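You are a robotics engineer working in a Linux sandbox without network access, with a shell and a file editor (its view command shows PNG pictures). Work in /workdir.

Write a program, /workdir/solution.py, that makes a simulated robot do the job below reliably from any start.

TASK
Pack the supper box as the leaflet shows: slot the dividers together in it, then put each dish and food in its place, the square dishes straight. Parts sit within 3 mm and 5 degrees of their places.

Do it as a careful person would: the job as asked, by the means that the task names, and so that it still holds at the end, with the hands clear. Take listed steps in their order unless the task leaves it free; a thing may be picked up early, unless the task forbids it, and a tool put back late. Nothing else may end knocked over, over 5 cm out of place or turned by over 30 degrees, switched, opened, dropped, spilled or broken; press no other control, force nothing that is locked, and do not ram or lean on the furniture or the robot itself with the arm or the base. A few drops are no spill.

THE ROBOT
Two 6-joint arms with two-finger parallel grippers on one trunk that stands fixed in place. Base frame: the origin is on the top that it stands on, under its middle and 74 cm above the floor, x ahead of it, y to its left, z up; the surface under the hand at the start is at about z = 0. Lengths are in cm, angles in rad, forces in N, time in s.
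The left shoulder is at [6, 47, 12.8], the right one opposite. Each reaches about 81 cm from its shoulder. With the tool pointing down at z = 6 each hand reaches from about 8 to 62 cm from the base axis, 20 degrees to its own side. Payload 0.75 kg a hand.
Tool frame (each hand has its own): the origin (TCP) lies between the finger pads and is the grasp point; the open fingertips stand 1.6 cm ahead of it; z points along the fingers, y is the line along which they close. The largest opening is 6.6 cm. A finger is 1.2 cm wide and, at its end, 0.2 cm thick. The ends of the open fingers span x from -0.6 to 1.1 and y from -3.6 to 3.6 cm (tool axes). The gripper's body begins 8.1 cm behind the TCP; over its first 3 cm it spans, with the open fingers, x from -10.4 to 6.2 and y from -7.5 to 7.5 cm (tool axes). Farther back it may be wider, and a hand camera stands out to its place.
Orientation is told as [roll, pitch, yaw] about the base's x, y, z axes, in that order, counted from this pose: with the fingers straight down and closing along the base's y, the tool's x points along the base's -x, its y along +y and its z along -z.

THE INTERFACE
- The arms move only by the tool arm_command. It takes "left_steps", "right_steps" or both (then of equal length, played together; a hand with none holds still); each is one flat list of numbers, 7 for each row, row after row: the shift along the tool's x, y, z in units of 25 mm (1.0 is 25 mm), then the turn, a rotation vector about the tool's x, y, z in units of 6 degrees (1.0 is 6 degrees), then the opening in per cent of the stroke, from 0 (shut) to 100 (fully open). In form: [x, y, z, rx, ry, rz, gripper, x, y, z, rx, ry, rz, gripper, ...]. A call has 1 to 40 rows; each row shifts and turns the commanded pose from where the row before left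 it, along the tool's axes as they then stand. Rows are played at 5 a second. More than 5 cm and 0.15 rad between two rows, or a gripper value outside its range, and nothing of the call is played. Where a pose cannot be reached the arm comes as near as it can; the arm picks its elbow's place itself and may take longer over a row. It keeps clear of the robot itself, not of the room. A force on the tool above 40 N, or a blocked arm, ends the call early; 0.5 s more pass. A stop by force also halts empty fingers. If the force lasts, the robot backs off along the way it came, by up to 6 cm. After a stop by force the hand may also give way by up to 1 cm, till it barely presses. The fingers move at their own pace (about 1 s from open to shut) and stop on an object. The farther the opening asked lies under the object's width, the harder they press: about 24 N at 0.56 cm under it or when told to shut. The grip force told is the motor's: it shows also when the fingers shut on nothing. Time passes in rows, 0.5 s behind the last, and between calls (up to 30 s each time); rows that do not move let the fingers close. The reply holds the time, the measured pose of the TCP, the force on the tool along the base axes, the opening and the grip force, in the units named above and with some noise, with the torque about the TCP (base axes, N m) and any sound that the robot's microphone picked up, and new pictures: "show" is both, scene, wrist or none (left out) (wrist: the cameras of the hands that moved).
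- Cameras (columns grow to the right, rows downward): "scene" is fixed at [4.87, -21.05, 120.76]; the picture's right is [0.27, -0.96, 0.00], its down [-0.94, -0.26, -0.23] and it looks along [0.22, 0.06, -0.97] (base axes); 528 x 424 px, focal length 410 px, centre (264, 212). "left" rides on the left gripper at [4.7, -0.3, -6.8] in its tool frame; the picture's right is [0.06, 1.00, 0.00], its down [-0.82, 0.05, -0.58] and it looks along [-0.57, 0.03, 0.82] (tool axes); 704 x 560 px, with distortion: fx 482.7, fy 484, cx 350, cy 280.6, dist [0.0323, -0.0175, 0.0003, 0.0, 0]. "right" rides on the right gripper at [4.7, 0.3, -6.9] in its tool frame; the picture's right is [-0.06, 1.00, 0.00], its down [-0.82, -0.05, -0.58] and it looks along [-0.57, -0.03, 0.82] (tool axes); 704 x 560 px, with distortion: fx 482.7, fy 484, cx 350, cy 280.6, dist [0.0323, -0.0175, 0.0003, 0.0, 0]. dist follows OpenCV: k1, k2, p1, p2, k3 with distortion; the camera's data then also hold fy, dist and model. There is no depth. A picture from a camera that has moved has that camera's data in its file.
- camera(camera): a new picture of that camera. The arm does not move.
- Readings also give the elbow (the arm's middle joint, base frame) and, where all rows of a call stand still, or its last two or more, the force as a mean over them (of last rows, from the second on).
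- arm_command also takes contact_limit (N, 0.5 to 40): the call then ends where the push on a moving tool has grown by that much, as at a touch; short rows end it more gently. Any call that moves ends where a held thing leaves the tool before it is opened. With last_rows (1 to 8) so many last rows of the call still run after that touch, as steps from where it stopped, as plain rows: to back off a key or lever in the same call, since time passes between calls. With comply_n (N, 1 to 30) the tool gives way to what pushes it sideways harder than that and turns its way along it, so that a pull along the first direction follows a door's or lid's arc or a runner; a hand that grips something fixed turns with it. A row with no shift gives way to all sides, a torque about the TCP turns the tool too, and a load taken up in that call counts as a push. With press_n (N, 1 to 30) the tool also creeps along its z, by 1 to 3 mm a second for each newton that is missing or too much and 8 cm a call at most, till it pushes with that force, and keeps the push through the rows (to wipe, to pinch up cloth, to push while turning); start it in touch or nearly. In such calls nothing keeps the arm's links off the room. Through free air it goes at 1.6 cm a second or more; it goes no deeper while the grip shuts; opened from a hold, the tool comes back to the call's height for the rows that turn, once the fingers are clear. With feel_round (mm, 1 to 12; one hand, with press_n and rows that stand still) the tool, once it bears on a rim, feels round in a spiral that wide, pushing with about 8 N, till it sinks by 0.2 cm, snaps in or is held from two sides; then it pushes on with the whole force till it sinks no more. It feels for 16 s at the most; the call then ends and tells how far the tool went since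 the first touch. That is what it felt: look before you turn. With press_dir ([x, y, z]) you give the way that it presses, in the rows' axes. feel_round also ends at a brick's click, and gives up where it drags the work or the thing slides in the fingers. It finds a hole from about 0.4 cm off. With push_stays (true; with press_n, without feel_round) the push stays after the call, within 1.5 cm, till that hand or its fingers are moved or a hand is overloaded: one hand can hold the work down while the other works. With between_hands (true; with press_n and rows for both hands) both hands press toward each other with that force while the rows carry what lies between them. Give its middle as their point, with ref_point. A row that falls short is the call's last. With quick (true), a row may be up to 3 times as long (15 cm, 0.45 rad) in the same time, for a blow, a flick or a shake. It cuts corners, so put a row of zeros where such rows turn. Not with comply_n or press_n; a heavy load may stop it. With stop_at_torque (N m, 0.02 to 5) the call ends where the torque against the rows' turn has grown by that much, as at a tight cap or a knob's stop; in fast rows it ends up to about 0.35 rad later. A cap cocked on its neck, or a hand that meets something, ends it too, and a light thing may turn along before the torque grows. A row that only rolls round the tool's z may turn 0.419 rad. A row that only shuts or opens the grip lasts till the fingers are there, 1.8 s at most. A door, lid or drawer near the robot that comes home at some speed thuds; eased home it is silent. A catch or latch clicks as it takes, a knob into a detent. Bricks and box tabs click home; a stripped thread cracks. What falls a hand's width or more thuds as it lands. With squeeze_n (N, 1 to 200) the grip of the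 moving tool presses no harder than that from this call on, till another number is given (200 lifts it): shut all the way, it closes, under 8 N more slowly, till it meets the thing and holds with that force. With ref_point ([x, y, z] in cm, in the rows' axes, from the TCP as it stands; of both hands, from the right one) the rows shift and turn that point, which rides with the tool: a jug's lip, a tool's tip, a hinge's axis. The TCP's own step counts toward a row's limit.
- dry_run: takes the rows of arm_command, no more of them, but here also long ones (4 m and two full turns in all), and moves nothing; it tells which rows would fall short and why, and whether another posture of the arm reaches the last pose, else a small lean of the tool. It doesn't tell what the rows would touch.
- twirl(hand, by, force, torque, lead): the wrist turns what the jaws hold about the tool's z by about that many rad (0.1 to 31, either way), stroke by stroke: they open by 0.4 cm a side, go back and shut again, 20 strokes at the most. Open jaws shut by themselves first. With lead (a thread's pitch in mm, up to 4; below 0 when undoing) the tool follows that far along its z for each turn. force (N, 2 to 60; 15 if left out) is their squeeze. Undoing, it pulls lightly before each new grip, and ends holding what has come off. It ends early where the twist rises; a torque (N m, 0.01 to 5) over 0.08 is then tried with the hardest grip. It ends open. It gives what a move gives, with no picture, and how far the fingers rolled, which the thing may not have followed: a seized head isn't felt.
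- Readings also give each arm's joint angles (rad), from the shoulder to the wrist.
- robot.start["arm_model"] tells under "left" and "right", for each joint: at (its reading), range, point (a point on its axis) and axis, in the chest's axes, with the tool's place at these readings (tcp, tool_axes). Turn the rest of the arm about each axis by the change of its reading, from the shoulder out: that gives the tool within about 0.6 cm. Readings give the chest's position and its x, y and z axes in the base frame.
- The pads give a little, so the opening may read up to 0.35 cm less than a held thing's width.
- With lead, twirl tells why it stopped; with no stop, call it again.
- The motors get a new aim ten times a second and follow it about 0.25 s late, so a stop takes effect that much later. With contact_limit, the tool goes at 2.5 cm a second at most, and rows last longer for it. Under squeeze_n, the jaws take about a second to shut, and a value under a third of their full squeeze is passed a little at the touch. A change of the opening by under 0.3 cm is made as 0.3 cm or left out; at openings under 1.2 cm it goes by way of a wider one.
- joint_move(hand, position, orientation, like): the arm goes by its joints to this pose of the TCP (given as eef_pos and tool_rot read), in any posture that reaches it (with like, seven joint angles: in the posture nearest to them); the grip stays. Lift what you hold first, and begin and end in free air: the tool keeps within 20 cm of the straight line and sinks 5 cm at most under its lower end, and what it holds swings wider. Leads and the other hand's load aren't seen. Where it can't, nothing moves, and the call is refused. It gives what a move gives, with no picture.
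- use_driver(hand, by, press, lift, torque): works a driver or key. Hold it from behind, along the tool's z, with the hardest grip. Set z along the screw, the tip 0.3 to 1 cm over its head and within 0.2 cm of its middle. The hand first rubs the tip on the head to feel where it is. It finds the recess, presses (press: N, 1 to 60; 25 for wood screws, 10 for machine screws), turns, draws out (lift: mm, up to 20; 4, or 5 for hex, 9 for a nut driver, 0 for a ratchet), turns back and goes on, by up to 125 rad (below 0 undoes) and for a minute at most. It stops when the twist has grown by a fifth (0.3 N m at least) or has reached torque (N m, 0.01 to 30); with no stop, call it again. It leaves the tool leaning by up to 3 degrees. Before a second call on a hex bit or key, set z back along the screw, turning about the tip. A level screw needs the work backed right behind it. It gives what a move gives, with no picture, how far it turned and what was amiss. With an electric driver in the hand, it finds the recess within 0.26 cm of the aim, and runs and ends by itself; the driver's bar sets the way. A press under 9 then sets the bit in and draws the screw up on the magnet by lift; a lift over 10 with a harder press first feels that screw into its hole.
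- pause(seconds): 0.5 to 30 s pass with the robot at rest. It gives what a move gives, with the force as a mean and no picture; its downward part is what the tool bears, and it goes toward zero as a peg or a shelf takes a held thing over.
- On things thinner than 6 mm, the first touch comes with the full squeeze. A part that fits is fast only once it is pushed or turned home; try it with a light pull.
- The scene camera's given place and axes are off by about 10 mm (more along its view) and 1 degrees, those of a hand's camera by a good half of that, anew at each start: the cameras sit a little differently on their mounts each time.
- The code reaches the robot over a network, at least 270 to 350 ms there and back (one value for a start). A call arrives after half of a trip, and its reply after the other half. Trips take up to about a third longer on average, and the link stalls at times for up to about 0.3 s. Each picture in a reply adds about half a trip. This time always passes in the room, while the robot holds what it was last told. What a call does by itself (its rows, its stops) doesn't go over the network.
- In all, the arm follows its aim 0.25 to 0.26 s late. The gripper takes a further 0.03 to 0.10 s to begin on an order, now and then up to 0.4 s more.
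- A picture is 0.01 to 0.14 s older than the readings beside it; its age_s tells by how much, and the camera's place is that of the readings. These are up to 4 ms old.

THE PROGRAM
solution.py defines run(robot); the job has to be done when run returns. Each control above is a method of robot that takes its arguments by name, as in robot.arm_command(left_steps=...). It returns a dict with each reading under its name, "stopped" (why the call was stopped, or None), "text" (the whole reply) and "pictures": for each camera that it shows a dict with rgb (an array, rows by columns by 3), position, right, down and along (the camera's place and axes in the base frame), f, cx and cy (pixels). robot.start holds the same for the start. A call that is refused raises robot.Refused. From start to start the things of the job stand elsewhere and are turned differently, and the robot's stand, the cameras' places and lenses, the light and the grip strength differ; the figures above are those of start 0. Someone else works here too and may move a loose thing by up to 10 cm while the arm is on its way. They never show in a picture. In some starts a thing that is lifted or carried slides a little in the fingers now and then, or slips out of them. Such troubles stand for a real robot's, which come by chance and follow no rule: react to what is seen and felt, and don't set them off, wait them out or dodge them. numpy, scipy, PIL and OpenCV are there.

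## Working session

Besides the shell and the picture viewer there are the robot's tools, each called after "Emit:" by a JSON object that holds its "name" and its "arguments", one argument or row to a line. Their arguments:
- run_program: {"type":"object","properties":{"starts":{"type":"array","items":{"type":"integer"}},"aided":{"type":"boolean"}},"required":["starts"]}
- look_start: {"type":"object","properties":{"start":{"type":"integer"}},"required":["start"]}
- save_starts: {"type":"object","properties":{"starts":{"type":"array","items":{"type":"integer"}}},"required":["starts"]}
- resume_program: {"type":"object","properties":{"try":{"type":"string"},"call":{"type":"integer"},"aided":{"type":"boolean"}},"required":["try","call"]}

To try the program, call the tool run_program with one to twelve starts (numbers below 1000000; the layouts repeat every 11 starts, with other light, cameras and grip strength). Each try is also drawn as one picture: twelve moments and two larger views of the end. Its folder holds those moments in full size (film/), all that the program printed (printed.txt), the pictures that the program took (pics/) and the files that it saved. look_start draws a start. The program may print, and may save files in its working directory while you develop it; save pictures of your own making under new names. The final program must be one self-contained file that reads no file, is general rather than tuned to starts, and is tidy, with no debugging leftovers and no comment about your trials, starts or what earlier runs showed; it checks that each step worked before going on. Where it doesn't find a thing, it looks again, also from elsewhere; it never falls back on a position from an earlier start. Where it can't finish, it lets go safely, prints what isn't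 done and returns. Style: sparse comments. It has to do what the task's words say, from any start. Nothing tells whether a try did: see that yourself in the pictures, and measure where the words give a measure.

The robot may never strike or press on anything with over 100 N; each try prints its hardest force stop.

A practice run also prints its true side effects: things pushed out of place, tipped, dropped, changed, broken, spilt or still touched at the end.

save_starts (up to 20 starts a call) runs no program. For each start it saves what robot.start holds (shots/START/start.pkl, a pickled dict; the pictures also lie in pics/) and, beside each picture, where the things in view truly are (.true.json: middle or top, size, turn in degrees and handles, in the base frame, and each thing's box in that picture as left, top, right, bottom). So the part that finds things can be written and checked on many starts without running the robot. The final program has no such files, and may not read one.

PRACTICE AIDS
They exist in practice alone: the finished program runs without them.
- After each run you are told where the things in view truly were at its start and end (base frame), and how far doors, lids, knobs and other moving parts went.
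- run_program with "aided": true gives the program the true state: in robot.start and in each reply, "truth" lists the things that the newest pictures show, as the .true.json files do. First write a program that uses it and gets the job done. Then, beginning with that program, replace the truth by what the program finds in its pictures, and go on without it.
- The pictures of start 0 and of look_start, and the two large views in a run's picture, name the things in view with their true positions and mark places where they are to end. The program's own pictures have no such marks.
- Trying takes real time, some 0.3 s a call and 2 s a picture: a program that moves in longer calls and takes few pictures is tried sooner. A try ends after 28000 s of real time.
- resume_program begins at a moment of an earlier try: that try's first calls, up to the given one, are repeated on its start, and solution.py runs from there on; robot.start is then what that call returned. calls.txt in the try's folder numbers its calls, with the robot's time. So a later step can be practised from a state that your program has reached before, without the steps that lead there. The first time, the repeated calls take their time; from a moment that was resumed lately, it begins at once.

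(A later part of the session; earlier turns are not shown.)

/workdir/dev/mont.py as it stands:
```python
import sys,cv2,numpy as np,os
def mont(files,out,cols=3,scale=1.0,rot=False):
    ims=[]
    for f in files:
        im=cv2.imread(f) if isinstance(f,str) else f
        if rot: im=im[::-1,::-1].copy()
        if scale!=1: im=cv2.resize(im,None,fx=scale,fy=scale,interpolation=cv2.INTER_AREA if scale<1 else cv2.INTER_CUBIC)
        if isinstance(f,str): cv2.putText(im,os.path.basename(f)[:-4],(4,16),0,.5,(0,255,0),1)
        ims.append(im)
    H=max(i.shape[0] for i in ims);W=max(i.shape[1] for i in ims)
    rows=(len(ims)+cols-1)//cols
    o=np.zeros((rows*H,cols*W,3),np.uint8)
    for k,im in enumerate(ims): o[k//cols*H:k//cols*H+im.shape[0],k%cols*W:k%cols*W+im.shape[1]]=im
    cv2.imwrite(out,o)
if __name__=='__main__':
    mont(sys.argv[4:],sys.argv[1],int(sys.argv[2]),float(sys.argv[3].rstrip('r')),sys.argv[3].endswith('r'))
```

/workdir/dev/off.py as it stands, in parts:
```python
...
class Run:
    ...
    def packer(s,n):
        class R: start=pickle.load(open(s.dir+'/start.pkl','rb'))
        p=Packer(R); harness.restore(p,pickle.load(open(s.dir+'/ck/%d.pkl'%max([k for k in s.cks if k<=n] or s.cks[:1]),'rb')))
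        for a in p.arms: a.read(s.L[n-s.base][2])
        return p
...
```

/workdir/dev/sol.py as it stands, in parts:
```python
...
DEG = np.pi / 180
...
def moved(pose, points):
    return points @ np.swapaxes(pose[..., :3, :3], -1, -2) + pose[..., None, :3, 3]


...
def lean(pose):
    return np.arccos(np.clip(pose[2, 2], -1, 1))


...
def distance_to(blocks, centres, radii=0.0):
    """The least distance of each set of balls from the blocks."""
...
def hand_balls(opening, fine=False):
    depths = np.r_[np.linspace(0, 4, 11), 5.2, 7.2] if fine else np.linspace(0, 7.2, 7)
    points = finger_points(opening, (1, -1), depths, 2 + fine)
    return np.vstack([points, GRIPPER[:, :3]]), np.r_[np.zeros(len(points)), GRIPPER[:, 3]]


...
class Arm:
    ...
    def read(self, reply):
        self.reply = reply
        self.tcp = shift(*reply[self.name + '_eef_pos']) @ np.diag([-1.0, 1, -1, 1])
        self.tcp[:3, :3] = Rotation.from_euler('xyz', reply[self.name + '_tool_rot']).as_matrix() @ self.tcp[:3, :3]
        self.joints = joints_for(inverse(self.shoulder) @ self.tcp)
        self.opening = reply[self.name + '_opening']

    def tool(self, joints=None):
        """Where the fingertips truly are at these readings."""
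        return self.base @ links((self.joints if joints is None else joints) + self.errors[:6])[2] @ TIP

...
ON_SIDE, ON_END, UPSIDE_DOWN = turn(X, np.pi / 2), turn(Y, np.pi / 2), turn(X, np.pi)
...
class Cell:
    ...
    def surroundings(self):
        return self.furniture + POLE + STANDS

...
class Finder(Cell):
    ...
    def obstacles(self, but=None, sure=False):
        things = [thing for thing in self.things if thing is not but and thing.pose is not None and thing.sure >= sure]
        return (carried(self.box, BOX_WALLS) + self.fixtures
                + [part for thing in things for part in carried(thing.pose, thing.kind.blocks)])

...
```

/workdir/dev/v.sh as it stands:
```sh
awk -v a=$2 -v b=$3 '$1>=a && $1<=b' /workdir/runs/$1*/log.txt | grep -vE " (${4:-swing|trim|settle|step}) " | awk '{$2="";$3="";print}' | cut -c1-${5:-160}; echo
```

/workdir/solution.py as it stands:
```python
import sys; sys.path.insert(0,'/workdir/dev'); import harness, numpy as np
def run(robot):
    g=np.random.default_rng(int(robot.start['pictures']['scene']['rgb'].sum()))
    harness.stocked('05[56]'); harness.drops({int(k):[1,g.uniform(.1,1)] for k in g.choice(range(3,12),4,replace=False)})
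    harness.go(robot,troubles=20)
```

```bash
cd /workdir; cat > /tmp/a.py <<'E'
exec(open('/workdir/dev/off.py').read())
sol.note=lambda *a:None
for name,n in (('057_start104',605),('057_start99',854)):
    R=Run(name); p=R.packer(n); arm=p.arms[1]
    for k in range(n-3,n+1):
        r=R.L[k][2]; print(k,r['right_eef_pos'],r['right_tool_rot'],r['right_ft_force'],r['right_opening'])
    pts,rad=hand_balls(arm.opening,True); P=moved(arm.tool(),pts)
    print('tilt',lean(arm.tool()@UPSIDE_DOWN)/DEG,'low',(P[:,2]-rad).min(),pts[(P[:,2]-rad).argmin()])
    for b in p.obstacles(arm.held)+p.surroundings():
        d=distance_to([b],P[:,None],rad[:,None]); 
        if d.min()<0.5: print(b[0][:3,3],b[1],d.min(),pts[d.argmin()])
E
python3 /tmp/a.py;  sh dev/v.sh 057_start99 825 925 "swing|trim|step|anchor|vantage" 150
```

```text
602 [12.95, -15.17, 9.27] [0.089, 0.864, -3.058] [0.7, 2.9, -0.5] 3.74
603 [12.65, -14.25, 6.73] [0.148, 0.995, -2.941] [0.3, 0.1, 1.9] 3.74
604 [12.74, -13.89, 3.56] [0.161, 1.0, -2.906] [1.8, -10.0, 38.1] 3.74
605 [12.73, -13.87, 3.56] [0.162, 0.999, -2.902] [0.1, -0.2, 0.3] 3.74
tilt 57.242368164444926 low 0.9438066221293404 [ -8.2   0.  -14.6]
851 [40.48, -13.34, 6.77] [0.701, -0.599, 0.583] [-1.7, -0.3, 0.9] 5.72
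852 [40.34, -13.23, 6.57] [0.708, -0.594, 0.581] [-0.6, 0.7, 1.7] 5.72
853 [40.76, -12.69, 6.13] [0.726, -0.647, 0.579] [-10.0, -8.0, 27.5] 5.45
854 [40.73, -12.49, 6.17] [0.726, -0.684, 0.59] [-4.2, -1.4, 6.6] 5.64
tilt 53.871650940427095 low 3.1093671440664883 [ 0.5  -2.99 -0.  ]
[ 39.23 -19.21   2.42] [8.9 0.3 1.8] 0.1967998950939216 [ 1.52 -5.29 -5.2 ]
[ 39.66 -12.04   2.39] [1.87 2.46] 0.36378944981892714 [ 0.5  -2.82 -0.  ]
827   take soy pot 0.91 1.00 <35.03 -44.89 3.68 y-17.9 t0.4> [-0.04 0. 0.02 0.01 0.01 0.01] TRUE d[-0.02 -0.04 0.02] y0.0 t0
828   settle right 0 [0.06 0.01 0.07]
831   gripped 3.73 3.75 [ 0.02 -0.02 0.35 -0. 0.01 0. ]
832   deliver soy pot right 0.06 0.91
833   DROP soy pot <42.16 -16.91 10.04 y141.1 t0.5>
835   PRINT Packing the soy pot: dropped.
841   examine soy pot 0.69 <39.67 -12.07 2.30 y151.9 t89.1> TRUE d[-0.02 -0.06 0.2 ] y0.0 t90
845   examine soy pot 0.62 <39.61 -12.06 2.39 y150.9 t87.9> TRUE d[-0.02 -0.05 0.11] y0.0 t90
845   miss soy pot [ 2.4 -0.28 -0.67] [87.76 -5.38 -5.81] 0
845   choose soy pot inf 23.92 right 50.20 [ 0.11 -0.2 0.04] 3.75
851   take soy pot 0.41 0.80 <39.68 -12.06 2.58 y152.2 t89.0> [-0. 0.15 0.02 0.02 0.02 0. ] TRUE d[ 0.01 -0.05 -0.08] y0.0 t90
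852   settle right 0 [0.07 0.01 0.12]
854   PRINT Packing the soy pot: the right arm was stopped (stopped in row 5 (right hand): the force on the tool passed its limit at 41 N (the reading
859   examine soy pot 0.66 <39.71 -12.07 2.41 y152.6 t87.6> TRUE d[ 0.04 -0.05 0.09] y0.0 t90
859   miss soy pot [ 2.34 -0.26 -0.65] [87.57 -4.12 -4.38] 0
859   choose soy pot inf 20.29 right 44.52 [ 0.06 -0.22 0.04] 3.75
865   take soy pot 0.60 0.80 <39.67 -12.07 2.62 y151.9 t88.5> [ 0.08 0.18 -0.02 0.01 -0.02 -0. ] TRUE d[ 0.02 -0.15 -0.12] y0.0 t90
866   settle right 0 [0.04 0.12 0.15]
871   gripped 3.70 3.75 [-0.89 -0.21 -0.19 0. -0.06 -0.08]
872   deliver soy pot right inf -1.00
872   relay 0 inf
872   meeting 4.67 1.78 [33.39 4.6 31.61] 59.61
879   watch soy pot 0.93 0 <33.74 3.58 30.28 y162.1 t65.2> [-0.05 0.15 -0.14] [ 3.81 -1.24 0.78] TRUE d[ 0.01 -0.07 0.02] y0.0 t65
884   take soy pot 0.86 1.00 <33.74 3.50 30.39 y162.0 t65.0> [-0.01 0.14 -0.02 -0. -0. -0. ] TRUE d[ 0.1 -0.02 0.01] y0.0 t65
885   settle left 0 [0. 0.12 0.02]
889   gripped 3.67 3.75 [ 0.07 -0.08 0.13 0.01 -0. 0.02]
892   deliver soy pot left inf -1.00
892   relay 150 0.16
897   gauge soy pot 0.88 <16.33 1.26 7.91 y171.3 t2.9> [0.04 0. 0.45] [-0.47 0.13 0.19] TRUE d[-0.02 -0.13 -0.01] y0.0 t3
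899   settle left 0 [0.04 0.06 0.11]
900   put [-0.04 -0.06 0.02 0. -0. -0. ]
907   examine soy pot 0.90 <17.27 0.47 2.45 y-177.3 t0.4> TRUE d[ 0.09 -0.12 0.05] y0.0 t0
907   miss soy pot [ 22.34 -16.94 -0.61] [ 0.2 0.38 -5.56] 0
907   choose soy pot 2.50 0.13 right 0.43 [-0. 0. -0.45] 3.75
913   take soy pot 0.94 1.00 <17.21 0.52 2.47 y-177.6 t0.2> [ 0.05 -0.06 0.02 -0.01 -0.01 -0.01] TRUE d[ 0.04 -0.07 0.03] y0.0 t0
914   settle right 0 [0.1 0.09 0.02]
917   gripped 3.70 3.75 [-0. -0.27 0.36 0.01 0. -0. ]
918   deliver soy pot right 0.06 0.90
919   PRINT Packing the soy pot: the right arm was stopped (stopped in row 13 (right hand): the held thing left the tool; the commanded pose is now th
925   examine soy pot 0.91 <24.14 -1.97 2.44 y-11.5 t0.3> TRUE d[-0.06 -0.03 0.06] y0.0 t0
```

```bash
cd /workdir; ls; ls src dev; wc -l src/*; cat dev/final.sh dev/build.sh
```

```text
__pycache__
dev
pics
runs
shots
solution.py
src
start0
w
dev:
__pycache__
ba1.py
base0.py
boxmoves.py
brief.py
build.sh
calls.py
crop.py
data.py
ed.py
final.sh
fing.py
fit0.py
fitshape.py
full.py
harness.py
jit.py
kin.py
model0.py
mont.py
off.py
plot.py
rec.py
report.sh
score.py
shapes0.py
show.py
sol.py
tspot.py
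tspot2.py
v.sh
weak.py
x1.py
x2.py
x3.py
x4.py

src:
10_geometry.py
20_arm.py
30_view.py
40_box.py
50_things.py
60_motion.py
70_job.py
80_packer.py
90_run.py
   151 src/10_geometry.py
   270 src/20_arm.py
   207 src/30_view.py
   101 src/40_box.py
   302 src/50_things.py
   194 src/60_motion.py
   296 src/70_job.py
   378 src/80_packer.py
    39 src/90_run.py
  1938 total
#!/bin/sh
cd /workdir; cat src/*.py | grep -vE '^\s*note\(' > solution.py; python3 -m py_compile solution.py && grep -c '' solution.py; grep -n 'note' solution.py
#!/bin/sh
cd /workdir; cat src/*.py > dev/sol.py
cat >> dev/sol.py <<'F'


def note(*a):
    pass
F
```

```bash
cd /workdir; cat src/70_job*
```

```text
# ---------------------------------------------------------------- the job

def grips(width, height, depth, offsets=(0,), attitude=np.eye(4), fee=0.0):
    """Tool poses in a thing's frame that reach depth beyond a point at height, with their widths and costs."""
    return [(attitude @ shift(along, 0, height) @ pointing(0, tilt * DEG) @ shift(z=depth), width,
             fee + ((tilt + 7 * along) / (15 if along else 35)) ** 2)
            for along in offsets for tilt in (0, 15, -15, 30, -30, 40, -40, 50, -50)]


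class Thing:
    """Something to be packed: its place in the box, the ways to grip it, and where it was last seen."""

    def __init__(self, kind, x, y, raised, squeeze, ways, yaw=0.0):
        self.kind, self.squeeze = kind, squeeze
        self.place = flat(x, y, yaw, BOX_FLOOR + raised + kind.size[2] / 2)
        self.spins = turn(Z, np.arange(0, 6.28, kind.period or 15 * DEG))
        if kind is RADISH:
            self.spins = np.vstack([self.spins, self.spins @ UPSIDE_DOWN])
        tools, self.widths, self.fees = map(np.array, zip(*ways))
        self.grips = self.spins @ tools[:, None]
        self.divider = kind in (LONG_DIVIDER, SHORT_DIVIDER)
        # A divider is let go while it still stands proud.
        self.drop = shift(z=2.4 * self.divider)
        self.ends = grid((-kind.size[0] / 2, kind.size[0] / 2), [0], [-kind.size[2] / 2])
        self.pose, self.sure, self.done = None, False, False
        self.tries, self.balks = 0, 0


def supper():
    """The things in the order of the leaflet."""
    def dish_grips(width, rim, depth):
        return grips(width, rim, depth) + grips(width - 0.2, 0, 0.4, attitude=UPSIDE_DOWN, fee=6)

    def slice_grips(kind):
        return grips(kind.size[1], 0.3, 0.25) + grips(kind.size[0], 0.3, 0.25, attitude=turn(Z, np.pi / 2), fee=0.7)

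    def round_grips(width, height):
        return grips(width, height, 0.3) + grips(width, -height, 0.3, attitude=UPSIDE_DOWN, fee=6)

    def strip_grips(*offsets):
        """By the faces from either edge or, if it lies flat, by both edges."""
        return grips(0.6, 0.7, 0.7, offsets[:3]) + grips(0.6, 0.7, 0.7, offsets[1:3], UPSIDE_DOWN, 6) + [
            way for side in (ON_SIDE, inverse(ON_SIDE)) for depth, fee in ((0.15, 3), (-0.1, 5))
            for way in grips(3.6, 0, depth, offsets, side, fee)]

    long, short = strip_grips(0, 6, -6, 11, -11), strip_grips(0, 6, -6)
    column, row, dish_floor = 9.2, 4.65, 0.52
    return [Thing(LONG_DIVIDER, 0, 0, 0, 200, long),
            Thing(SHORT_DIVIDER, -4.6, 0, 0, 200, short, np.pi / 2),
            Thing(SHORT_DIVIDER, 4.6, 0, 0, 200, short, np.pi / 2),
            Thing(GREEN_DISH, column, row, 0, 10, dish_grips(5.6, 0.9, 0.6)),
            Thing(WHITE_DISH, 0, row, 0, 10, dish_grips(5.6, 0.9, 0.6)),
            Thing(BOWL, -column, row, 0, 10, dish_grips(5.3, 1.25, 0.8)),
            Thing(OMELETTE, column, row, dish_floor, 4, slice_grips(OMELETTE)),
            Thing(SALMON, 0, row, dish_floor, 4, slice_grips(SALMON)),
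            Thing(RADISH, -column, row, dish_floor, 4, grips(3.5, 0.85, 0.3)),
            Thing(SWEET, column, -row, 0, 4, round_grips(4.8, -0.3)),
            Thing(POT, 0, -row, 0, 8, round_grips(3.75, -0.15)),
            Thing(RICE, -column, -row, 0, 4, round_grips(5.25, -0.1))]


def strain(arm, tools):
    """How hard it is for an arm to come down to each tool pose; inf where it cannot."""
    joints, slant = arm.solve(np.array([tools, shift(z=TRAVEL_HEIGHT) @ tools])), np.abs(tools[..., 2, 1])
    good = within_limits(joints).all(0) & (np.ptp(joints, axis=0).max(-1) < 1) & (slant < 0.75)
    return np.where(good, stiffness(joints).sum(0) + 20 * slant ** 2, np.inf)


def cheapest(costs):
    return np.unravel_index(np.argmin(costs), np.shape(costs))


class Finder(Cell):
    """Keeps track of the box and the things."""

    def __init__(self, robot):
        super().__init__(robot)
        self.things, self.fixtures = supper(), []

    def obstacles(self, but=None, sure=False):
        things = [thing for thing in self.things if thing is not but and thing.pose is not None and thing.sure >= sure]
        return (carried(self.box, BOX_WALLS) + self.fixtures
                + [part for thing in things for part in carried(thing.pose, thing.kind.blocks)])

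    def in_box(self, pose):
        return bool((np.abs((inverse(self.box) @ pose)[:2, 3]) < np.array(BOX_INSIDE) / 2 + 1).all())

    def miss(self, thing):
        """The shift and turn of a thing from its place."""
        steps = np.array([offset(self.box @ thing.place @ spin, thing.pose) for spin in thing.spins])
        return steps[length(steps[:, 3:]).argmin()]

    def slotted(self, thing, pose):
        """For each end of a divider at a pose, whether it is in its slot or in the mouth of it."""
        along, across, height = moved(inverse(self.box @ thing.place) @ pose, thing.ends).T
        depth = SLOT_DEPTH / 2 - height
        return ((np.abs(np.abs(along) - thing.ends[1, 0]) < 1.5) & (np.abs(across) < np.minimum(0.13 + depth, 0.35))
                & (depth > -0.05) & thing.divider & (lean(pose) < 20 * DEG))

    def in_place(self, thing):
        """What has been put right more often is judged by limits nearer to those of the task."""
        step, slack = self.miss(thing), min(0.14 + 0.035 * thing.tries, 0.29)
        note('miss', thing.kind.name, step[:3], step[3:] / DEG, thing.tries)
        if thing.divider:
            return self.slotted(thing, thing.pose).all() and moved(thing.pose, thing.ends)[:, 2].max() < BOX_FLOOR + slack
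        return (length(step[:2]) < slack and abs(step[2]) < 0.4 and length(step[3:5]) < 12 * DEG
                and abs(step[5]) * bool(thing.kind.period) < 16 * slack * DEG)

    def awkwardness(self, box):
        """How hard the places are to reach; the box looks the same from both ends."""
        return sum(min((strain(arm, box @ thing.place @ thing.grips).min(1) + thing.fees * thing.widths).min()
                       for arm in self.arms) for thing in self.things[3:])

    def take_stock(self):
        """Calibrates, then notes where everything seems to be."""
        for _ in range(4):
            try:
                views = self.calibrate()
                break
            except Trouble as trouble:
                print(f'Calibrating: {trouble}.')
        else:
            raise Trouble('the arms could not be calibrated')
        self.box = min(self.box, self.box @ turn(Z, np.pi), key=self.awkwardness)
        leaflet, share = spot_leaflet(views)
        if share < 0.6:
            views = self.survey(3, views)
            leaflet, share = spot_leaflet(views)
        note('leaflet', leaflet, share)
        stand = carried(leaflet, LEAFLET_STAND)
        if share > 0.4:
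            self.furniture = stand + PANTRY_CORNERS
        taken = [(self.box, np.array([14.4, 9.9, BOX_HEIGHT]))] + stand + PANTRY_CORNERS + POLE + STANDS
        for _, pose in BOARD.spot(views, taken, 2)[:1]:
            self.fixtures += carried(pose, BOARD.blocks)
        for score, pose in FULL_RACK.spot(views, taken, 4)[:1]:
            note('rack', pose, score)
            self.fixtures += carried(pose, [RACK])
            taken += carried(pose, FULL_RACK.blocks)
            for thing, (_, y) in zip(self.things, RACK_SLOTS):
                thing.pose = pose @ shift(y=y)
        found = [(score, thing, pose) for thing in self.things[3:] for score, pose in thing.kind.spot(views, taken, 6)]
        for _, thing, pose in sorted(found, key=first, reverse=True):
            if thing.pose is None and all(other.pose is None or length((other.pose - pose)[:2, 3]) > 3
                                          for other in self.things):
                thing.pose = pose
        for thing in self.things[3:]:
            try:
                self.locate(thing, [pose for score, other, pose in found if other is thing and score > 0.3][:3])
            except Trouble as trouble:
                print(f'Taking stock: {trouble}.')

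    def anchor(self, view):
        """Corrects the camera pose of a picture by the box in it."""
        screens = [part for thing in self.things if thing.pose is not None and not thing.divider
                   for part in carried(thing.pose, thing.kind.blocks)]
        screens += [(arm.load(), arm.held.kind.size / 2) for arm in self.arms if arm.held]
        screens = carried(inverse(self.box), screens)
        divided = all(thing.pose is not None and self.in_box(thing.pose) for thing in self.things[:3])
        seen, share, matches = refine(self.box, [0.4, 0.4, 0.15, 0.005, 0.005, 0.012], (25, 12, 6, 3, 3), [(view, view.camera)],
                                      functools.partial(match_box, blocks=screens, divided=divided))
        step = offset(self.box, seen)
        note('anchor', view, share, matches[0].sought, step[:3], step[3:] / DEG)
        if share < 0.4 or length(step[:2]) > 1 or abs(step[5]) > 3 * DEG:
            self.find_box()
            raise Trouble('the box was not where it had been')
        view.correction = self.box @ inverse(seen)

    def flank(self, arm, kind, pose, slant):
        """Takes a picture of a divider from about this slant to its plane, with its ends clear of the box's rim."""
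        ends = moved(pose, grid((-1, 1), [0], (-0.7, 0, 0.7)) * kind.size / 2)
        points = np.vstack([ends, moved(pose, kind.hull)] + [moved(self.box, BOX_RIM)] * self.in_box(pose))
        joints, cameras, seen = self.viewpoints(arm, points, (18, 36), (25, 90), self.furniture, 6000)
        eyes, rims = cameras[:, None, :3, 3], [(at, half + 0.25) for at, half in carried(self.box, BOX_TOPS)]
        plain = seen[:, :len(ends)] & ~blocked(rims, ends[None], 2 * ends - eyes)
        eyes = moved(inverse(righted(pose)), eyes[:, 0])
        costs = (np.abs(np.arctan2(eyes[:, 1], eyes[:, 2]) - slant) / 0.12 + 8 * (1 - seen.mean(1)) + 4 * (1 - plain.mean(1))
                 + 0.08 * length(eyes) + 0.15 * length(joints - arm.joints))
        return self.visit(arm, joints, np.where(seen.mean(1) > 0.45, costs, np.inf))

    def flanks(self, arm, thing, pose):
        """Pictures of a divider from both sides, masked and, at the box, anchored."""
        side = np.copysign(DEG, (arm.shoulder - pose)[:3, 3] @ righted(pose)[:3, 1])
        self.park(self.other(arm))
        for view in filter(None, (self.flank(arm, thing.kind, pose, side * slant) for slant in (52, 18, -38, -55, 40, 25))):
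            if self.in_box(pose):
                self.anchor(view)
            yield self.masked(view, thing)

    def masked(self, view, thing):
        """If the thing is a divider, hides the other dividers and the black of the box in a picture."""
        if thing.divider:
            for (at, half), top in zip(carried(self.box, BOX_WALLS), carried(self.box, BOX_TOPS)):
                view.cover([(at, half) if (view.camera - at)[:2, 3] @ (at - self.box)[:2, 3] > 0 else top])
            for other in self.things[:3]:
                if other is not thing and other.pose is not None:
                    view.cover(carried(other.pose, other.kind.blocks))
        return view

    def as_read(self, view, pose):
        """Where a pose in the box lies by the readings of the arm that took the picture."""
        if self.in_box(pose):
            self.anchor(view)
        return inverse(view.correction) @ pose

    def move_box(self, box):
        for thing in self.things:
            if thing.pose is not None and self.in_box(thing.pose):
                thing.pose = box @ inverse(self.box) @ thing.pose
        self.box = box

    def follow_box(self, views):
        """Takes the box to be where anchored pictures show it; returns the change."""
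        drift = np.mean([offset(self.box, inverse(view.correction) @ self.box) for view in views], 0)
        change = self.box @ flat(*drift[[0, 1, 5]]) @ inverse(self.box)
        self.move_box(change @ self.box)
        return change

    def find_box(self):
        arms = [arm for arm in self.nearer(self.box[:3, 3]) if not arm.held]
        for spread in (1, 1.5):
            views = self.inspect(moved(self.box, BOX_RIM * [spread, spread, 1]), 32 * spread, arms, [])
            for start in filter(np.any, [self.box, spot_box(views)]) if views else ():
                start = start @ turn(Z, np.pi * (start[:2, 0] @ self.box[:2, 0] < 0))
                box, share, _ = refine(start, [2, 2, 0, 0, 0, 0.1], (45, 25, 12, 6, 3, 3),
                                       [(view, view.camera) for view in views], match_box, 0.1)
                note('find_box', share, offset(self.box, box))
                if share > 0.6:
                    return self.move_box(box)
        raise Trouble('the box was not found again')

    def inspect(self, points, distance, arms, blocks):
        """Two pictures of the points from different sides, or none."""
        for elevation, farther in ((60, 8), (35, 22)):
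            for arm in arms:
                self.park(self.other(arm))
                top = self.look(arm, points, (distance, distance + farther), (elevation, 90), blocks)
                side = top and self.look(arm, points, (distance, distance + 20), (35, 75), blocks, top)
                if side:
                    return [top, side]
        return []

    def examine(self, thing, pose):
        """Looks for a thing at and around a pose; tells whether it is there."""
        kind, blocks, boxed = thing.kind, self.obstacles(thing, sure=not thing.divider), self.in_box(pose)
        arms = self.nearer(pose[:3, 3])
        if thing.divider:
            views = list(itertools.islice(itertools.chain(*[self.flanks(arm, thing, pose) for arm in arms]), 3))
        else:
            views = self.inspect(moved(pose, corners(kind.size + [1.5, 1.5, 0])), 18 + 0.45 * kind.size[0], arms, blocks)
            for view in views if boxed else ():
                self.anchor(view)
        if len(views) < 2:
            return False
        if self.slotted(thing, pose).any():
            starts = righted(pose) @ turn(Y, -np.arcsin(pose[2, 0])), self.box @ thing.place
            rails = carried(starts[1], [block(along, 0, 0, 0.7, 0.9, SLOT_DEPTH / 2) for along in thing.ends[:, 0]])
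            fits = [kind.fit_upright(views, start, 0.01, blocks + rails) for start in starts]
            options = [(1.3 * share * kind.colouring(views, found, blocks), found) for found, share, _ in fits]
        elif thing.divider:
            options = [(0, pose) if lean(pose) > 5 * DEG else kind.confirm(views, pose, blocks)]
        else:
            options = [kind.confirm(views, start, blocks) for start in (pose, self.box @ thing.place)[:1 + boxed]]
        if max(options, key=first)[0] < (0.5 if boxed else 0.75):
            options += kind.spot(views, blocks, 2, length(MAP - pose[:3, 3]) < 14)
        score, found = max(options, key=first)
        note('examine', kind, views, score, found)
        if score < (0.4 if boxed else 0.5):
            return False
        thing.pose, thing.sure = found, length((found - pose)[:3, 3]) < (0.4 if boxed or score < 0.65 else 3)
        self.follow_box(views)
        return True

    def guesses(self, thing, hints):
        """Where a thing may be: where it was last or seemed to be, else nearby, else anywhere on the table."""
        last = thing.pose
        if last is not None:
            yield last
            yield from [pose for pose in hints if length((pose - last)[:2, 3]) > 3]
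        for count in (0, 2, 4)[last is None:]:
            views = self.survey(count) if count else self.inspect(last[:3, 3] + grid((-12, 0, 12), (-12, 0, 12), [0]), 36,
                                                                  self.nearer(last[:3, 3]), [])
            blocks = self.obstacles(thing, sure=not thing.divider) + self.surroundings()
            spots = thing.kind.spot([self.masked(view, thing) for view in views], blocks, 6) if views else []
            yield from [pose for score, pose in spots if score > 0.2][:1 + count]

    def locate(self, thing, hints=()):
        empty = []
        for pose in self.guesses(thing, hints):
            if sum(length((pose - other)[:2, 3]) < 3 for other in empty) < 2:
                if self.examine(thing, pose):
                    return
                empty.append(pose)
        thing.pose = None
        raise Trouble(f'the {thing.kind.name} was not found')
```

```bash
cd /workdir; cat src/80_packer* src/90_run*
```

```text
class Packer(Finder):
    """Moves the things to their places."""

    def effort(self, arm, tools, widths, thing):
        """The cost of each tool pose (inf where it is barred) and the gap around the hand there."""
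        costs, blocks = strain(arm, tools), self.obstacles(thing)
        gaps = np.full(costs.shape, -1.0)
        for width in np.unique(widths):
            chosen = np.isfinite(costs) & (widths == width)
            if chosen.any():
                points, radii = hand_balls(width + 0.4, fine=True)
                points = moved(tools[chosen], points)
                near = [part for part in blocks if distance_to([part], points[:, 0]) < 20]
                joints = arm.solve(tools[chosen])
                leeway = np.minimum(self.leeway(*arm.balls(joints)), reserve(joints) - 0.3)
                free = ((points[..., 2] - radii).min(-1) > 0.05) & (leeway > 0.1)
                gaps[chosen] = np.where(free, distance_to(near, points, radii), -1)
                costs[chosen] += np.maximum(2 - leeway, 0) ** 2
        costs += 4 * np.maximum(0.8 - gaps, 0) ** 2 + 15 * np.maximum(0.1 - gaps, 0)
        return np.where(gaps > -0.18, costs, np.inf), gaps

    def onward(self, thing):
        """The cost of getting a thing to its place for each arm and way to grip it, and that of a detour."""
        tools = self.box @ thing.drop @ thing.place @ thing.grips
        costs = np.array([self.effort(arm, tools, thing.widths[:, None], thing)[0].min(1) for arm in self.arms])
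        aside = np.abs(thing.grips[:, 0, 0, 3]) > 3
        costs[:, aside] = np.inf
        best = (costs + thing.fees).min(1, keepdims=True)
        if np.isinf(best).all():
            raise Trouble(f'the place of the {thing.kind.name} is out of reach')
        # A divider passes from hand to hand only if one of them holds it off its middle.
        passed = np.minimum(best[::-1] + 5, best + 10)
        detours = np.where(aside, passed, passed[::-1] + 5) if thing.divider else best.min() + 2.5
        return dict(zip(self.arms, thing.fees + np.minimum(costs, detours))), np.max(detours)

    def above(self, arm, tool):
        centres, radii = arm.balls(arm.solve(tool))
        return shift(z=max(TRAVEL_HEIGHT + 0.6 - (centres[:, 2] - radii).min(), 0)) @ tool

    def stuck(self, arm):
        return arm.held and self.slotted(arm.held, arm.load()).any()

    def rise(self, arm):
        """Lifts a hand, unless that would lift the box."""
        tool = self.above(arm, arm.tool())
        if tool[2, 3] > arm.tool()[2, 3] + 0.5 and not self.stuck(arm):
            arm.slide(tool, learn=0)

    def choose(self, thing):
        """The arm, grip, width and opening that promise most."""
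        options = []
        for arm, onward in self.onward(thing)[0].items():
            costs = self.effort(arm, thing.pose @ thing.grips, thing.widths[:, None], thing)[0]
            costs += onward[:, None] + self.random.uniform(0, 0.3 + thing.balks / 2, costs.shape)
            way, spin = cheapest(costs)
            options.append((costs[way, spin], arm, thing.grips[way, spin], thing.widths[way]))
        cost, arm, grip, width = min(options, key=first)
        note('choose', thing.kind.name, [option[0] for option in options], arm.name, lean(thing.pose @ grip @ UPSIDE_DOWN) / DEG, grip[:3, 3], width)
        if np.isinf(cost):
            raise Trouble(f'the {thing.kind.name} is out of reach')
        wider = np.linspace(0, 1.6, 17)
        gaps = self.effort(arm, np.array([thing.pose @ grip] * len(wider)), width + wider, thing)[1]
        return arm, grip, width, min(width + 0.4 + wider[gaps > np.minimum(gaps[0], wider / 2) - 0.03].max(), FULL_OPENING)

    def take(self, arm, thing, pose, grip, width, standoff, doubt=0.4):
        """From the standoff, looks at a thing once more, goes in and grips it."""
        kind, view = thing.kind, self.masked(self.snap(arm), thing)
        along, yaw = (0.1, 0.008) if thing.divider else (doubt, doubt / kind.radius)
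        spread = [along, doubt, 0.05, 0.01, 0.01, yaw]
        fits = [kind.fit([view], pose @ shift(y=across), spread, (30, 14, 6, 3, 3), self.obstacles(thing), 0, level(pose))
                for across in ((0, 0.4, -0.4) if thing.divider else (0,))]
        seen, share = max(fits, key=lambda fit: fit[1] * kind.colouring([view], fit[0]))
        note('take', kind, view, share, kind.colouring([view], seen), seen, offset(pose, seen))
        if share < (0.7 if kind.colouring([view], seen) < 0.3 else 0.4):
            # What other views keep confirming is in the end taken on their word.
            thing.balks, seen = thing.balks + 1, pose
            if thing.balks % 4:
                raise Trouble(f'the {kind.name} was not where it had been')
        if doubt < 0.1 or not kind.period:
            seen = shift(*(seen - pose)[:3, 3] * (doubt > 0.1)) @ pose
        arm.settle(standoff @ seen @ grip, np.eye(4), corners((1, width, 0)), 0.15)
        arm.nudge(seen @ grip, 3)
        arm.set_jaws(0, thing.squeeze)
        note('gripped', arm.opening, width, offset(seen @ grip, arm.tool()))
        if not 0.75 * width - 0.25 < arm.opening < width + 0.5:
            thing.balks += 1
            arm.set_jaws(min(width + 1.5, FULL_OPENING))
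            raise Trouble(f'the {kind.name} was not gripped well')
        # The pads centre the thing along their closing line only.
        arm.hold = shift(*offset(arm.tool(), seen @ grip)[:3] * [1, 0, 1]) @ inverse(grip)
        arm.held, arm.width, thing.pose = thing, width, None

    def pick(self, thing):
        thing.sure, boxed = False, self.in_box(thing.pose)
        arm, grip, width, opening = self.choose(thing)
        self.park(self.other(arm))
        arm.jaws = opening
        self.travel(arm, arm.solve(self.above(arm, thing.pose @ grip)))
        pose = self.as_read(self.snap(arm), thing.pose) if boxed else thing.pose
        standoff = shift(z=moved(pose, thing.kind.points)[:, 2].max() + 1 - (pose @ grip)[2, 3])
        arm.slide(standoff @ pose @ grip)
        self.take(arm, thing, pose, grip, width, standoff, 0.08 if boxed else 0.4)
        if boxed and thing.divider and not self.stuck(arm):
            self.draw_out(arm)
        self.rise(arm)

    def release(self, arm, gap):
        thing = arm.held
        arm.held, thing.pose = None, arm.load()
        thing.tries += self.in_box(thing.pose) and not thing.divider
        arm.set_jaws(min(arm.width + 0.4 + np.clip(gap, 0, 1), FULL_OPENING))

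    def gauge(self, arm):
        """Measures with an arm's own camera how a thing sits in its hand; returns the picture."""
        kind, view, tool = arm.held.kind, self.snap(arm), arm.tool()
        squashed = tool @ np.diag([1, min((arm.opening + 0.2) / arm.width, 1), 1, 1]) @ arm.hold
        seen, share = kind.fit([view], squashed, [0.3, 0.1, 0.2, 0.02, 0.1, 0.03], (40, 20, 10, 5, 3, 3), play=0, frame=tool)
        seen = seen @ inverse(squashed) @ arm.load()
        note('gauge', kind, view, share, seen, (inverse(arm.tool()) @ seen - arm.hold)[:3, 3], offset(arm.load(), seen)[3:] / DEG)
        if share > 0.4:
            arm.hold = inverse(tool) @ seen
        return view

    def watch(self, arm):
        """Measures with the other arm's camera how a thing sits in the hand, in which it may have swung."""
        kind, pose = arm.held.kind, arm.load()
        views = self.inspect(moved(pose, kind.hull), 20 + 0.3 * kind.size[0], [self.other(arm)], [])
        for swing in sorted(range(-120, 121, 6), key=abs) if views else ():
            start = arm.tool() @ turn(Y, swing * DEG) @ arm.hold
            seen, share = kind.fit(views, start, [0.5, 0.5, 0.4, 0.05, 0.05, 0.03], (30, 14, 6, 3, 3), play=0.1)
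            if share > (0.6 if swing else 0.4):
                note('watch', kind, views, share, swing, seen, offset(pose, seen)[:3], offset(pose, seen)[3:] / DEG)
                if arm.held.divider and kind.notched(views, seen @ UPSIDE_DOWN) > kind.notched(views, seen) + 10:
                    seen = seen @ UPSIDE_DOWN
                arm.hold = inverse(arm.tool()) @ seen
                if length(offset(pose, seen)[3:]) > 12 * DEG:
                    raise Trouble(f'the {kind.name} has turned in the hand')
                return

    def spot_check(self, arm, roll=0.01):
        """Measures with the other arm's camera where a held divider is over the box; tells whether it was as expected."""
        thing, views, tools, share = arm.held, [], [], 0
        for view in self.flanks(self.other(arm), thing, arm.load()):
            views, tools = views + [view], tools + [arm.tool()]
            if len(views) > 1:
                tool = tools[len(tools) // 2]
                seen, share, ends = thing.kind.fit_upright(views, tool @ arm.hold, roll, self.obstacles(thing))
                if len(views) > 2 and ends > 1:
                    break
        if share < 0.5:
            raise Trouble(f'the {thing.kind.name} cannot be seen in the hand')
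        slip = moved(inverse(tool @ arm.hold) @ seen, thing.ends) - thing.ends
        note('watch', thing.kind, views, share, ends, len(views), seen, slip)
        arm.hold = inverse(tool) @ self.follow_box(views) @ seen
        return ends > 1 and (np.abs(slip) < [0.15, 0.15, 0.4]).all()

    def vantage(self, arm, tool):
        """A pose at or beside a tool pose from which the hand's camera sees the box, past the load, in both directions."""
        steps = grid(*[np.arange(-9, 10, 3)] * 2)
        tools, eye = np.array([shift(*step) @ tool for step in steps]), arm.mount[None, :3, 3]
        fingers, worth, joints = finger_mask(arm, arm.opening, 10), 16, arm.solve(tools)
        for line in BOX_LINES:
            points = moved(inverse(tools) @ self.box, line)
            hidden = (marked(fingers, project(arm.lens, moved(inverse(arm.mount), points))) | (length(points - eye) > 26)
                      | blocked([(arm.hold, arm.held.kind.size / 2 + 0.2)], eye, points))
            worth = np.minimum(worth, (~hidden).sum(1))
        good = within_limits(joints) & (self.room(arm, joints) > 0) & (np.abs(joints - arm.solve(tool)).max(1) < 0.5)
        best = np.argmax(worth * good - 0.5 * length(steps))
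        note('vantage', steps[best], worth[best], worth[24])
        return tools[best]

    def put(self, arm, place, gap):
        thing, kind = arm.held, arm.held.kind
        self.park(self.other(arm))
        over = self.above(arm, place @ inverse(arm.hold))
        self.travel(arm, arm.solve(self.vantage(arm, over) if self.in_box(place) else over))
        aim = self.as_read(self.gauge(arm), place)
        arm.slide(over, shift(z=BOX_HEIGHT + 0.7 - kind.foot(aim)) @ aim @ inverse(arm.hold))
        arm.settle(shift(z=0.4) @ aim, arm.hold, corners(kind.size * [0.7, 0.7, 0]), [0.07, 0.07, 0.2])
        arm.nudge(aim @ inverse(arm.hold), 2)
        note('put', offset(aim, arm.load()))
        self.release(arm, gap - 0.3)
        thing.pose = place
        self.rise(arm)

    def insert(self, arm, place):
        """Holds a divider level over its slots, lines it up by sight and lets it slip into them between the fingers."""
        thing, hover = arm.held, place @ shift(z=SLOT_DEPTH + 0.65)
        points, slack = np.vstack([thing.ends, [0, 0, 1.8]]), np.array([[0.04, 0.04, 0.25]] * 2 + [[9, 0.12, 9]])
        self.travel(arm, arm.solve(self.above(arm, shift(z=1) @ self.box @ hover @ inverse(arm.hold))))
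        arm.relax()
        self.spot_check(arm)
        arm.settle(self.box @ hover, arm.hold, thing.ends, [0.15, 0.2, 0.2])
        arm.relax()
        for _ in range(5):
            arm.trim(self.box @ hover, arm.hold, points, 2 * slack)
            if self.spot_check(arm) & arm.trim(self.box @ hover, arm.hold, points, slack):
                break
        note('ends', 'before', moved(inverse(self.box @ place) @ arm.load(), thing.ends) - [0, 0, SLOT_DEPTH / 2])
        arm.set_jaws(1.3)
        arm.hold = inverse(arm.tool()) @ shift(z=-1) @ arm.load()
        self.work_in(arm)

    def work_in(self, arm):
        """Grips a divider anew and pushes it down if both its ends are in their slots, else takes it out again."""
        thing = arm.held
        self.spot_check(arm, 0.05)
        pose, tool = arm.load(), arm.tool()
        inside = self.slotted(thing, pose)
        note('ends', 'after', moved(inverse(self.box @ thing.place) @ pose, thing.ends) - [0, 0, SLOT_DEPTH / 2], inside)
        _, across, height = (inverse(pose) @ tool)[:3, 3]
        arm.nudge(shift(*pose[:3, :3] @ [0, -across, min(0.6 * inside.all() - height, 0)]) @ tool, 2)
        arm.set_jaws(0)
        arm.hold = inverse(arm.tool()) @ pose
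        if inside.all():
            home = arm.tool()[2, 3] - (pose - thing.place)[2, 3] - 0.3
            arm.press(home if thing.kind is LONG_DIVIDER else SLOT_TOP + 0.4, 22)
            arm.relax()
            self.release(arm, 1)
        elif inside.any():
            self.draw_out(arm)
        self.rise(arm)

    def draw_out(self, arm):
        """Lifts a divider, lower end out of its slot, while the other hand holds the box down."""
        pose, helper = arm.load(), self.other(arm)
        spots = [flat(x, 9.3 * way, 0, BOX_HEIGHT) for x in (-10, -7, -4.6, 0, 4.6, 7, 10) for way in (1, -1)]
        spots = self.box @ (spots + [flat(13.8 * way, y, np.pi / 2, BOX_HEIGHT) for y in (-5, 0, 5) for way in (1, -1)])
        levers = moved(inverse(level(pose)), spots[:, :3, 3])[:, 1]
        _, tool = self.come_over([helper], spots, (levers / 3) ** 2, None)
        helper.settle(shift(z=0.6) @ tool, np.eye(4), np.zeros((1, 3)), 0.15)
        helper.slide(shift(z=-0.2) @ tool, learn=0)
        helper.press(tool[2, 3] - 1, 22)
        lifted = shift(z=0.6) @ arm.tool()
        away = shift(*level(pose)[:3, 0] * np.sign(pose[2, 0]) * 2.6 * self.stuck(arm)) @ lifted
        arm.slide(lifted, away, self.above(arm, shift(z=2) @ away), pace=0.4, learn=0)
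        self.rise(helper)

    def come_over(self, arms, spots, fees, thing):
        """Brings the open fingertips of an arm over one of the spots on an edge; returns the arm and the tool pose there."""
        # Tilted fingertips bear with their lower corners.
        tools = spots[:, None] @ [pointing(yaw * DEG, tilt * DEG) @ shift(np.clip(-tilt / 65, -0.45, 0.45))
                                  for yaw in (90, -90) for tilt in range(-45, 46, 5)]
        costs = np.array([self.effort(arm, shift(z=0.5) @ tools, FULL_OPENING, thing)[0] for arm in arms])
        costs += 10 * (1 + tools[..., 2, 2]) + np.reshape(fees, (-1, 1))
        if len(arms) == 1:
            rooms = np.min([self.room(arms[0], arms[0].solve(shift(z=up) @ tools), 0) for up in (0, 5)], 0)
            costs += np.where(rooms > 0, np.maximum(3 - rooms, 0), np.inf)
        which, *best = cheapest(costs)
        arm, tool = arms[which], tools[tuple(best)]
        note('over', costs.min(), arm.name, lean(tool @ UPSIDE_DOWN) / DEG, inverse(self.box) @ tool)
        if np.isinf(costs.min()):
            raise Trouble('the place to press on is out of reach')
        self.park(self.other(arm))
        arm.jaws = FULL_OPENING
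        self.travel(arm, arm.solve(shift(z=2.5) @ self.above(arm, tool)))
        return arm, self.as_read(self.snap(arm), tool)

    def seat(self, thing):
        """Pushes a divider home with both fingertips on its edge, where it stands highest."""
        place = self.box @ thing.place
        slope = thing.pose[2, 0] * np.sign(thing.pose[:3, 0] @ place[:3, 0])
        along = np.clip(slope * thing.ends[1, 0] ** 2, -3.2, 3.2)
        proud = thing.pose[2, 3] - place[2, 3] + slope * along + abs(slope) * FULL_OPENING / 2
        note('seat', along, proud)
        thing.sure, thing.tries = False, thing.tries + 1
        arm, tool = self.come_over(self.arms, place[None] @ shift(along, 0, SLOT_DEPTH / 2), 0, thing)
        arm.settle(shift(z=proud + 0.7) @ tool, np.eye(4), corners((0, FULL_OPENING, 0)), 0.15)
        arm.slide(shift(z=proud - 0.2) @ tool, learn=0)
        arm.press(tool[2, 3] - 0.8, min(18 + 4 * thing.tries, 30))
        thing.pose = shift(z=np.clip(arm.tool()[2, 3] - tool[2, 3], 0, SLOT_DEPTH - 0.5)) @ self.box @ thing.place
        self.rise(arm)

    def relay(self, arm):
        """A free place on the table from which a thing gets on best, and the gap there; None if there is none."""
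        thing = arm.held
        spots = self.random.uniform([8, -45, -np.pi], [58, 45, np.pi], (1500, 3))
        poses = np.array([flat(*spot, thing.kind.size[2] / 2) for spot in spots])
        blocks = self.obstacles(thing) + self.surroundings()
        poses = poses[distance_to(blocks, poses[:, None, :3, 3]) > thing.kind.radius + 2.5]
        poses = poses[np.isfinite(strain(arm, poses @ inverse(arm.hold)))][:150]
        costs, gaps = self.effort(arm, poses @ inverse(arm.hold), arm.width, thing)
        costs += np.min([(strain(other, poses[:, None, None] @ thing.grips).min(2) + onward).min(1)
                         for other, onward in self.onward(thing)[0].items()], 0)
        note('relay', len(poses), costs.min(initial=np.inf))
        return (poses[costs.argmin()], gaps[costs.argmin()]) if np.isfinite(costs).any() else None

    def meeting(self, giver):
        """The giver's joints, and a grip and width for the other hand, for a handover in the air."""
        thing, taker = giver.held, self.other(giver)
        mine, radii = hand_balls(giver.opening + 1)
        theirs = moved(giver.hold @ thing.grips, np.array([hand_balls(width + 2)[0] for width in thing.widths])[:, None])
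        apart = np.min([(length(theirs - centre) - radii - radius).min(-1) for centre, radius in zip(mine, radii)], 0)
        fees = self.onward(thing)[0][taker][:, None] + np.maximum(3 - apart, 0) + np.where(apart > 1, 0, np.inf)
        ways, spins = np.unravel_index(np.argsort(fees, None)[:40], fees.shape)
        poses = np.array([shift(*self.random.uniform([18, -20, 14], [45, 20, 32])) @ turn(Z, self.random.uniform(0, 2 * np.pi))
                          @ motion(np.r_[0, 0, 0, self.random.normal(0, self.random.choice([0.1, 1]), 3)]) for _ in range(3000)])
        joints = giver.solve(poses @ inverse(giver.hold))
        poses, joints = poses[within_limits(joints)], joints[within_limits(joints)]
        tools = poses[:, None] @ thing.grips[ways, spins]
        reaches = taker.solve(np.array([tools, tools @ shift(z=-8)]))
        costs = np.where(within_limits(reaches).all(0), stiffness(reaches).sum(0), np.inf)
        costs += fees[ways, spins] + (2 * stiffness(joints) + 1 - poses[:, 2, 2])[:, None]
        for k, j in zip(*np.unravel_index(np.argsort(costs, None)[:300], costs.shape)):
            if (np.isfinite(costs[k, j]) and self.room(taker, reaches[1, k, j], mate=joints[k]) > 1
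                    and self.room(giver, joints[k], mate=reaches[1, k, j]) > 1):
                note('meeting', costs[k, j], apart[ways[j], spins[j]], poses[k][:3, 3], lean(poses[k]) / DEG)
                return joints[k], thing.grips[ways[j], spins[j]], thing.widths[ways[j]]
        raise Trouble(f'the {thing.kind.name} cannot be handed over')

    def hand_over(self, giver):
        thing, taker = giver.held, self.other(giver)
        joints, grip, width = self.meeting(giver)
        self.park(taker)
        self.travel(giver, joints)
        self.watch(giver)
        pose, taker.jaws = giver.load(), min(width + 2.2, FULL_OPENING)
        tool = pose @ grip
        self.travel(taker, taker.solve(tool @ shift(z=-8)))
        standoff = shift(*-(1 - moved(inverse(grip), thing.kind.points)[:, 2].min().clip(-3, 0)) * tool[:3, 2])
        taker.slide(standoff @ tool)
        self.take(taker, thing, pose, grip, width, standoff)
        self.release(giver, 1)
        thing.pose = None
        giver.slide(giver.tool() @ shift(z=-7), learn=0)

    def deliver(self, arm):
        """Takes what an arm holds to its place, or passes it on."""
        thing = arm.held
        places = self.box @ thing.place @ thing.spins
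        costs, gaps = self.effort(arm, thing.drop @ places @ inverse(arm.hold), arm.width, thing)
        best = costs.argmin()
        note('deliver', thing.kind.name, arm.name, costs[best], gaps[best])
        if costs[best] < self.onward(thing)[1] + 1 and not (thing.divider and abs(inverse(arm.hold)[0, 3]) > 3):
            return self.insert(arm, thing.place @ thing.spins[best]) if thing.divider else self.put(arm, places[best], gaps[best])
        spot = None if thing.divider else self.relay(arm)
        return self.put(arm, *spot) if spot else self.hand_over(arm)

    def recover(self):
        """Notes a lost load and lifts the hands."""
        for arm in self.arms:
            if arm.held:
                arm.set_jaws(0, arm.held.squeeze)
                if arm.opening < 0.3 * arm.width:
                    thing, pose = arm.held, level(arm.load())
                    arm.held, thing.pose = None, thing.kind.resting(pose, 0)
            try:
                self.rise(arm)
            except Trouble as trouble:
                print(f'Lifting the hand: {trouble}.')

    def pack(self, thing):
        """Works on a thing until it is seen in its place; tells whether it needed a touch."""
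        tries, thing.sure, thing.done = thing.tries, thing.sure and not thing.done, False
        twin = self.things[2]
        for _ in range(30):
            note('step', self, thing)
            try:
                holders = [arm for arm in self.arms if arm.held]
                if holders:
                    (self.work_in if self.stuck(holders[0]) else self.deliver)(holders[0])
                elif not thing.sure:
                    self.locate(thing)
                elif self.in_place(thing):
                    thing.done = True
                    return thing.tries > tries
                elif self.slotted(thing, thing.pose).all():
                    self.seat(thing)
                elif thing is self.things[1] and twin.pose is not None and lean(thing.pose) > lean(twin.pose) + 0.3:
                    thing.pose, twin.pose, thing.sure = twin.pose, thing.pose, False
                else:
                    self.pick(thing)
            except (Trouble, ValueError) as trouble:
                print(f'Packing the {thing.kind.name}: {trouble}.')
                self.recover()
        raise Trouble(f'the {thing.kind.name} is not in its place')

    def pack_all(self):
        """Packs everything, then goes over it again until nothing needs a touch."""
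        for thing in self.things:
            self.pack(thing)
        for _ in range(3):
            for thing in self.things:
                thing.tries += 1
            if not any([self.pack(thing) for thing in self.things if not thing.divider]):
                break

    def let_go(self, arm):
        """Sets down what an arm still holds and folds it away."""
        self.rise(arm)
        if arm.held:
            spot = None if self.stuck(arm) else self.relay(arm)
            if spot:
                self.put(arm, *spot)
            else:
                arm.press(0, 8)
                arm.relax()
                self.release(arm, 1)
                self.rise(arm)
        self.park(arm)


def run(robot):
    packer = Packer(robot)
    try:
        packer.take_stock()
        packer.pack_all()
        print('The supper box is packed.')
    except Trouble as trouble:
        print(f'Giving up: {trouble}. Not in place:', ', '.join(thing.kind.name for thing in packer.things if not thing.done))
    for arm in packer.arms:
        try:
            packer.let_go(arm)
        except Trouble as trouble:
            print(f'The {arm.name} arm is not folded away: {trouble}.')
```

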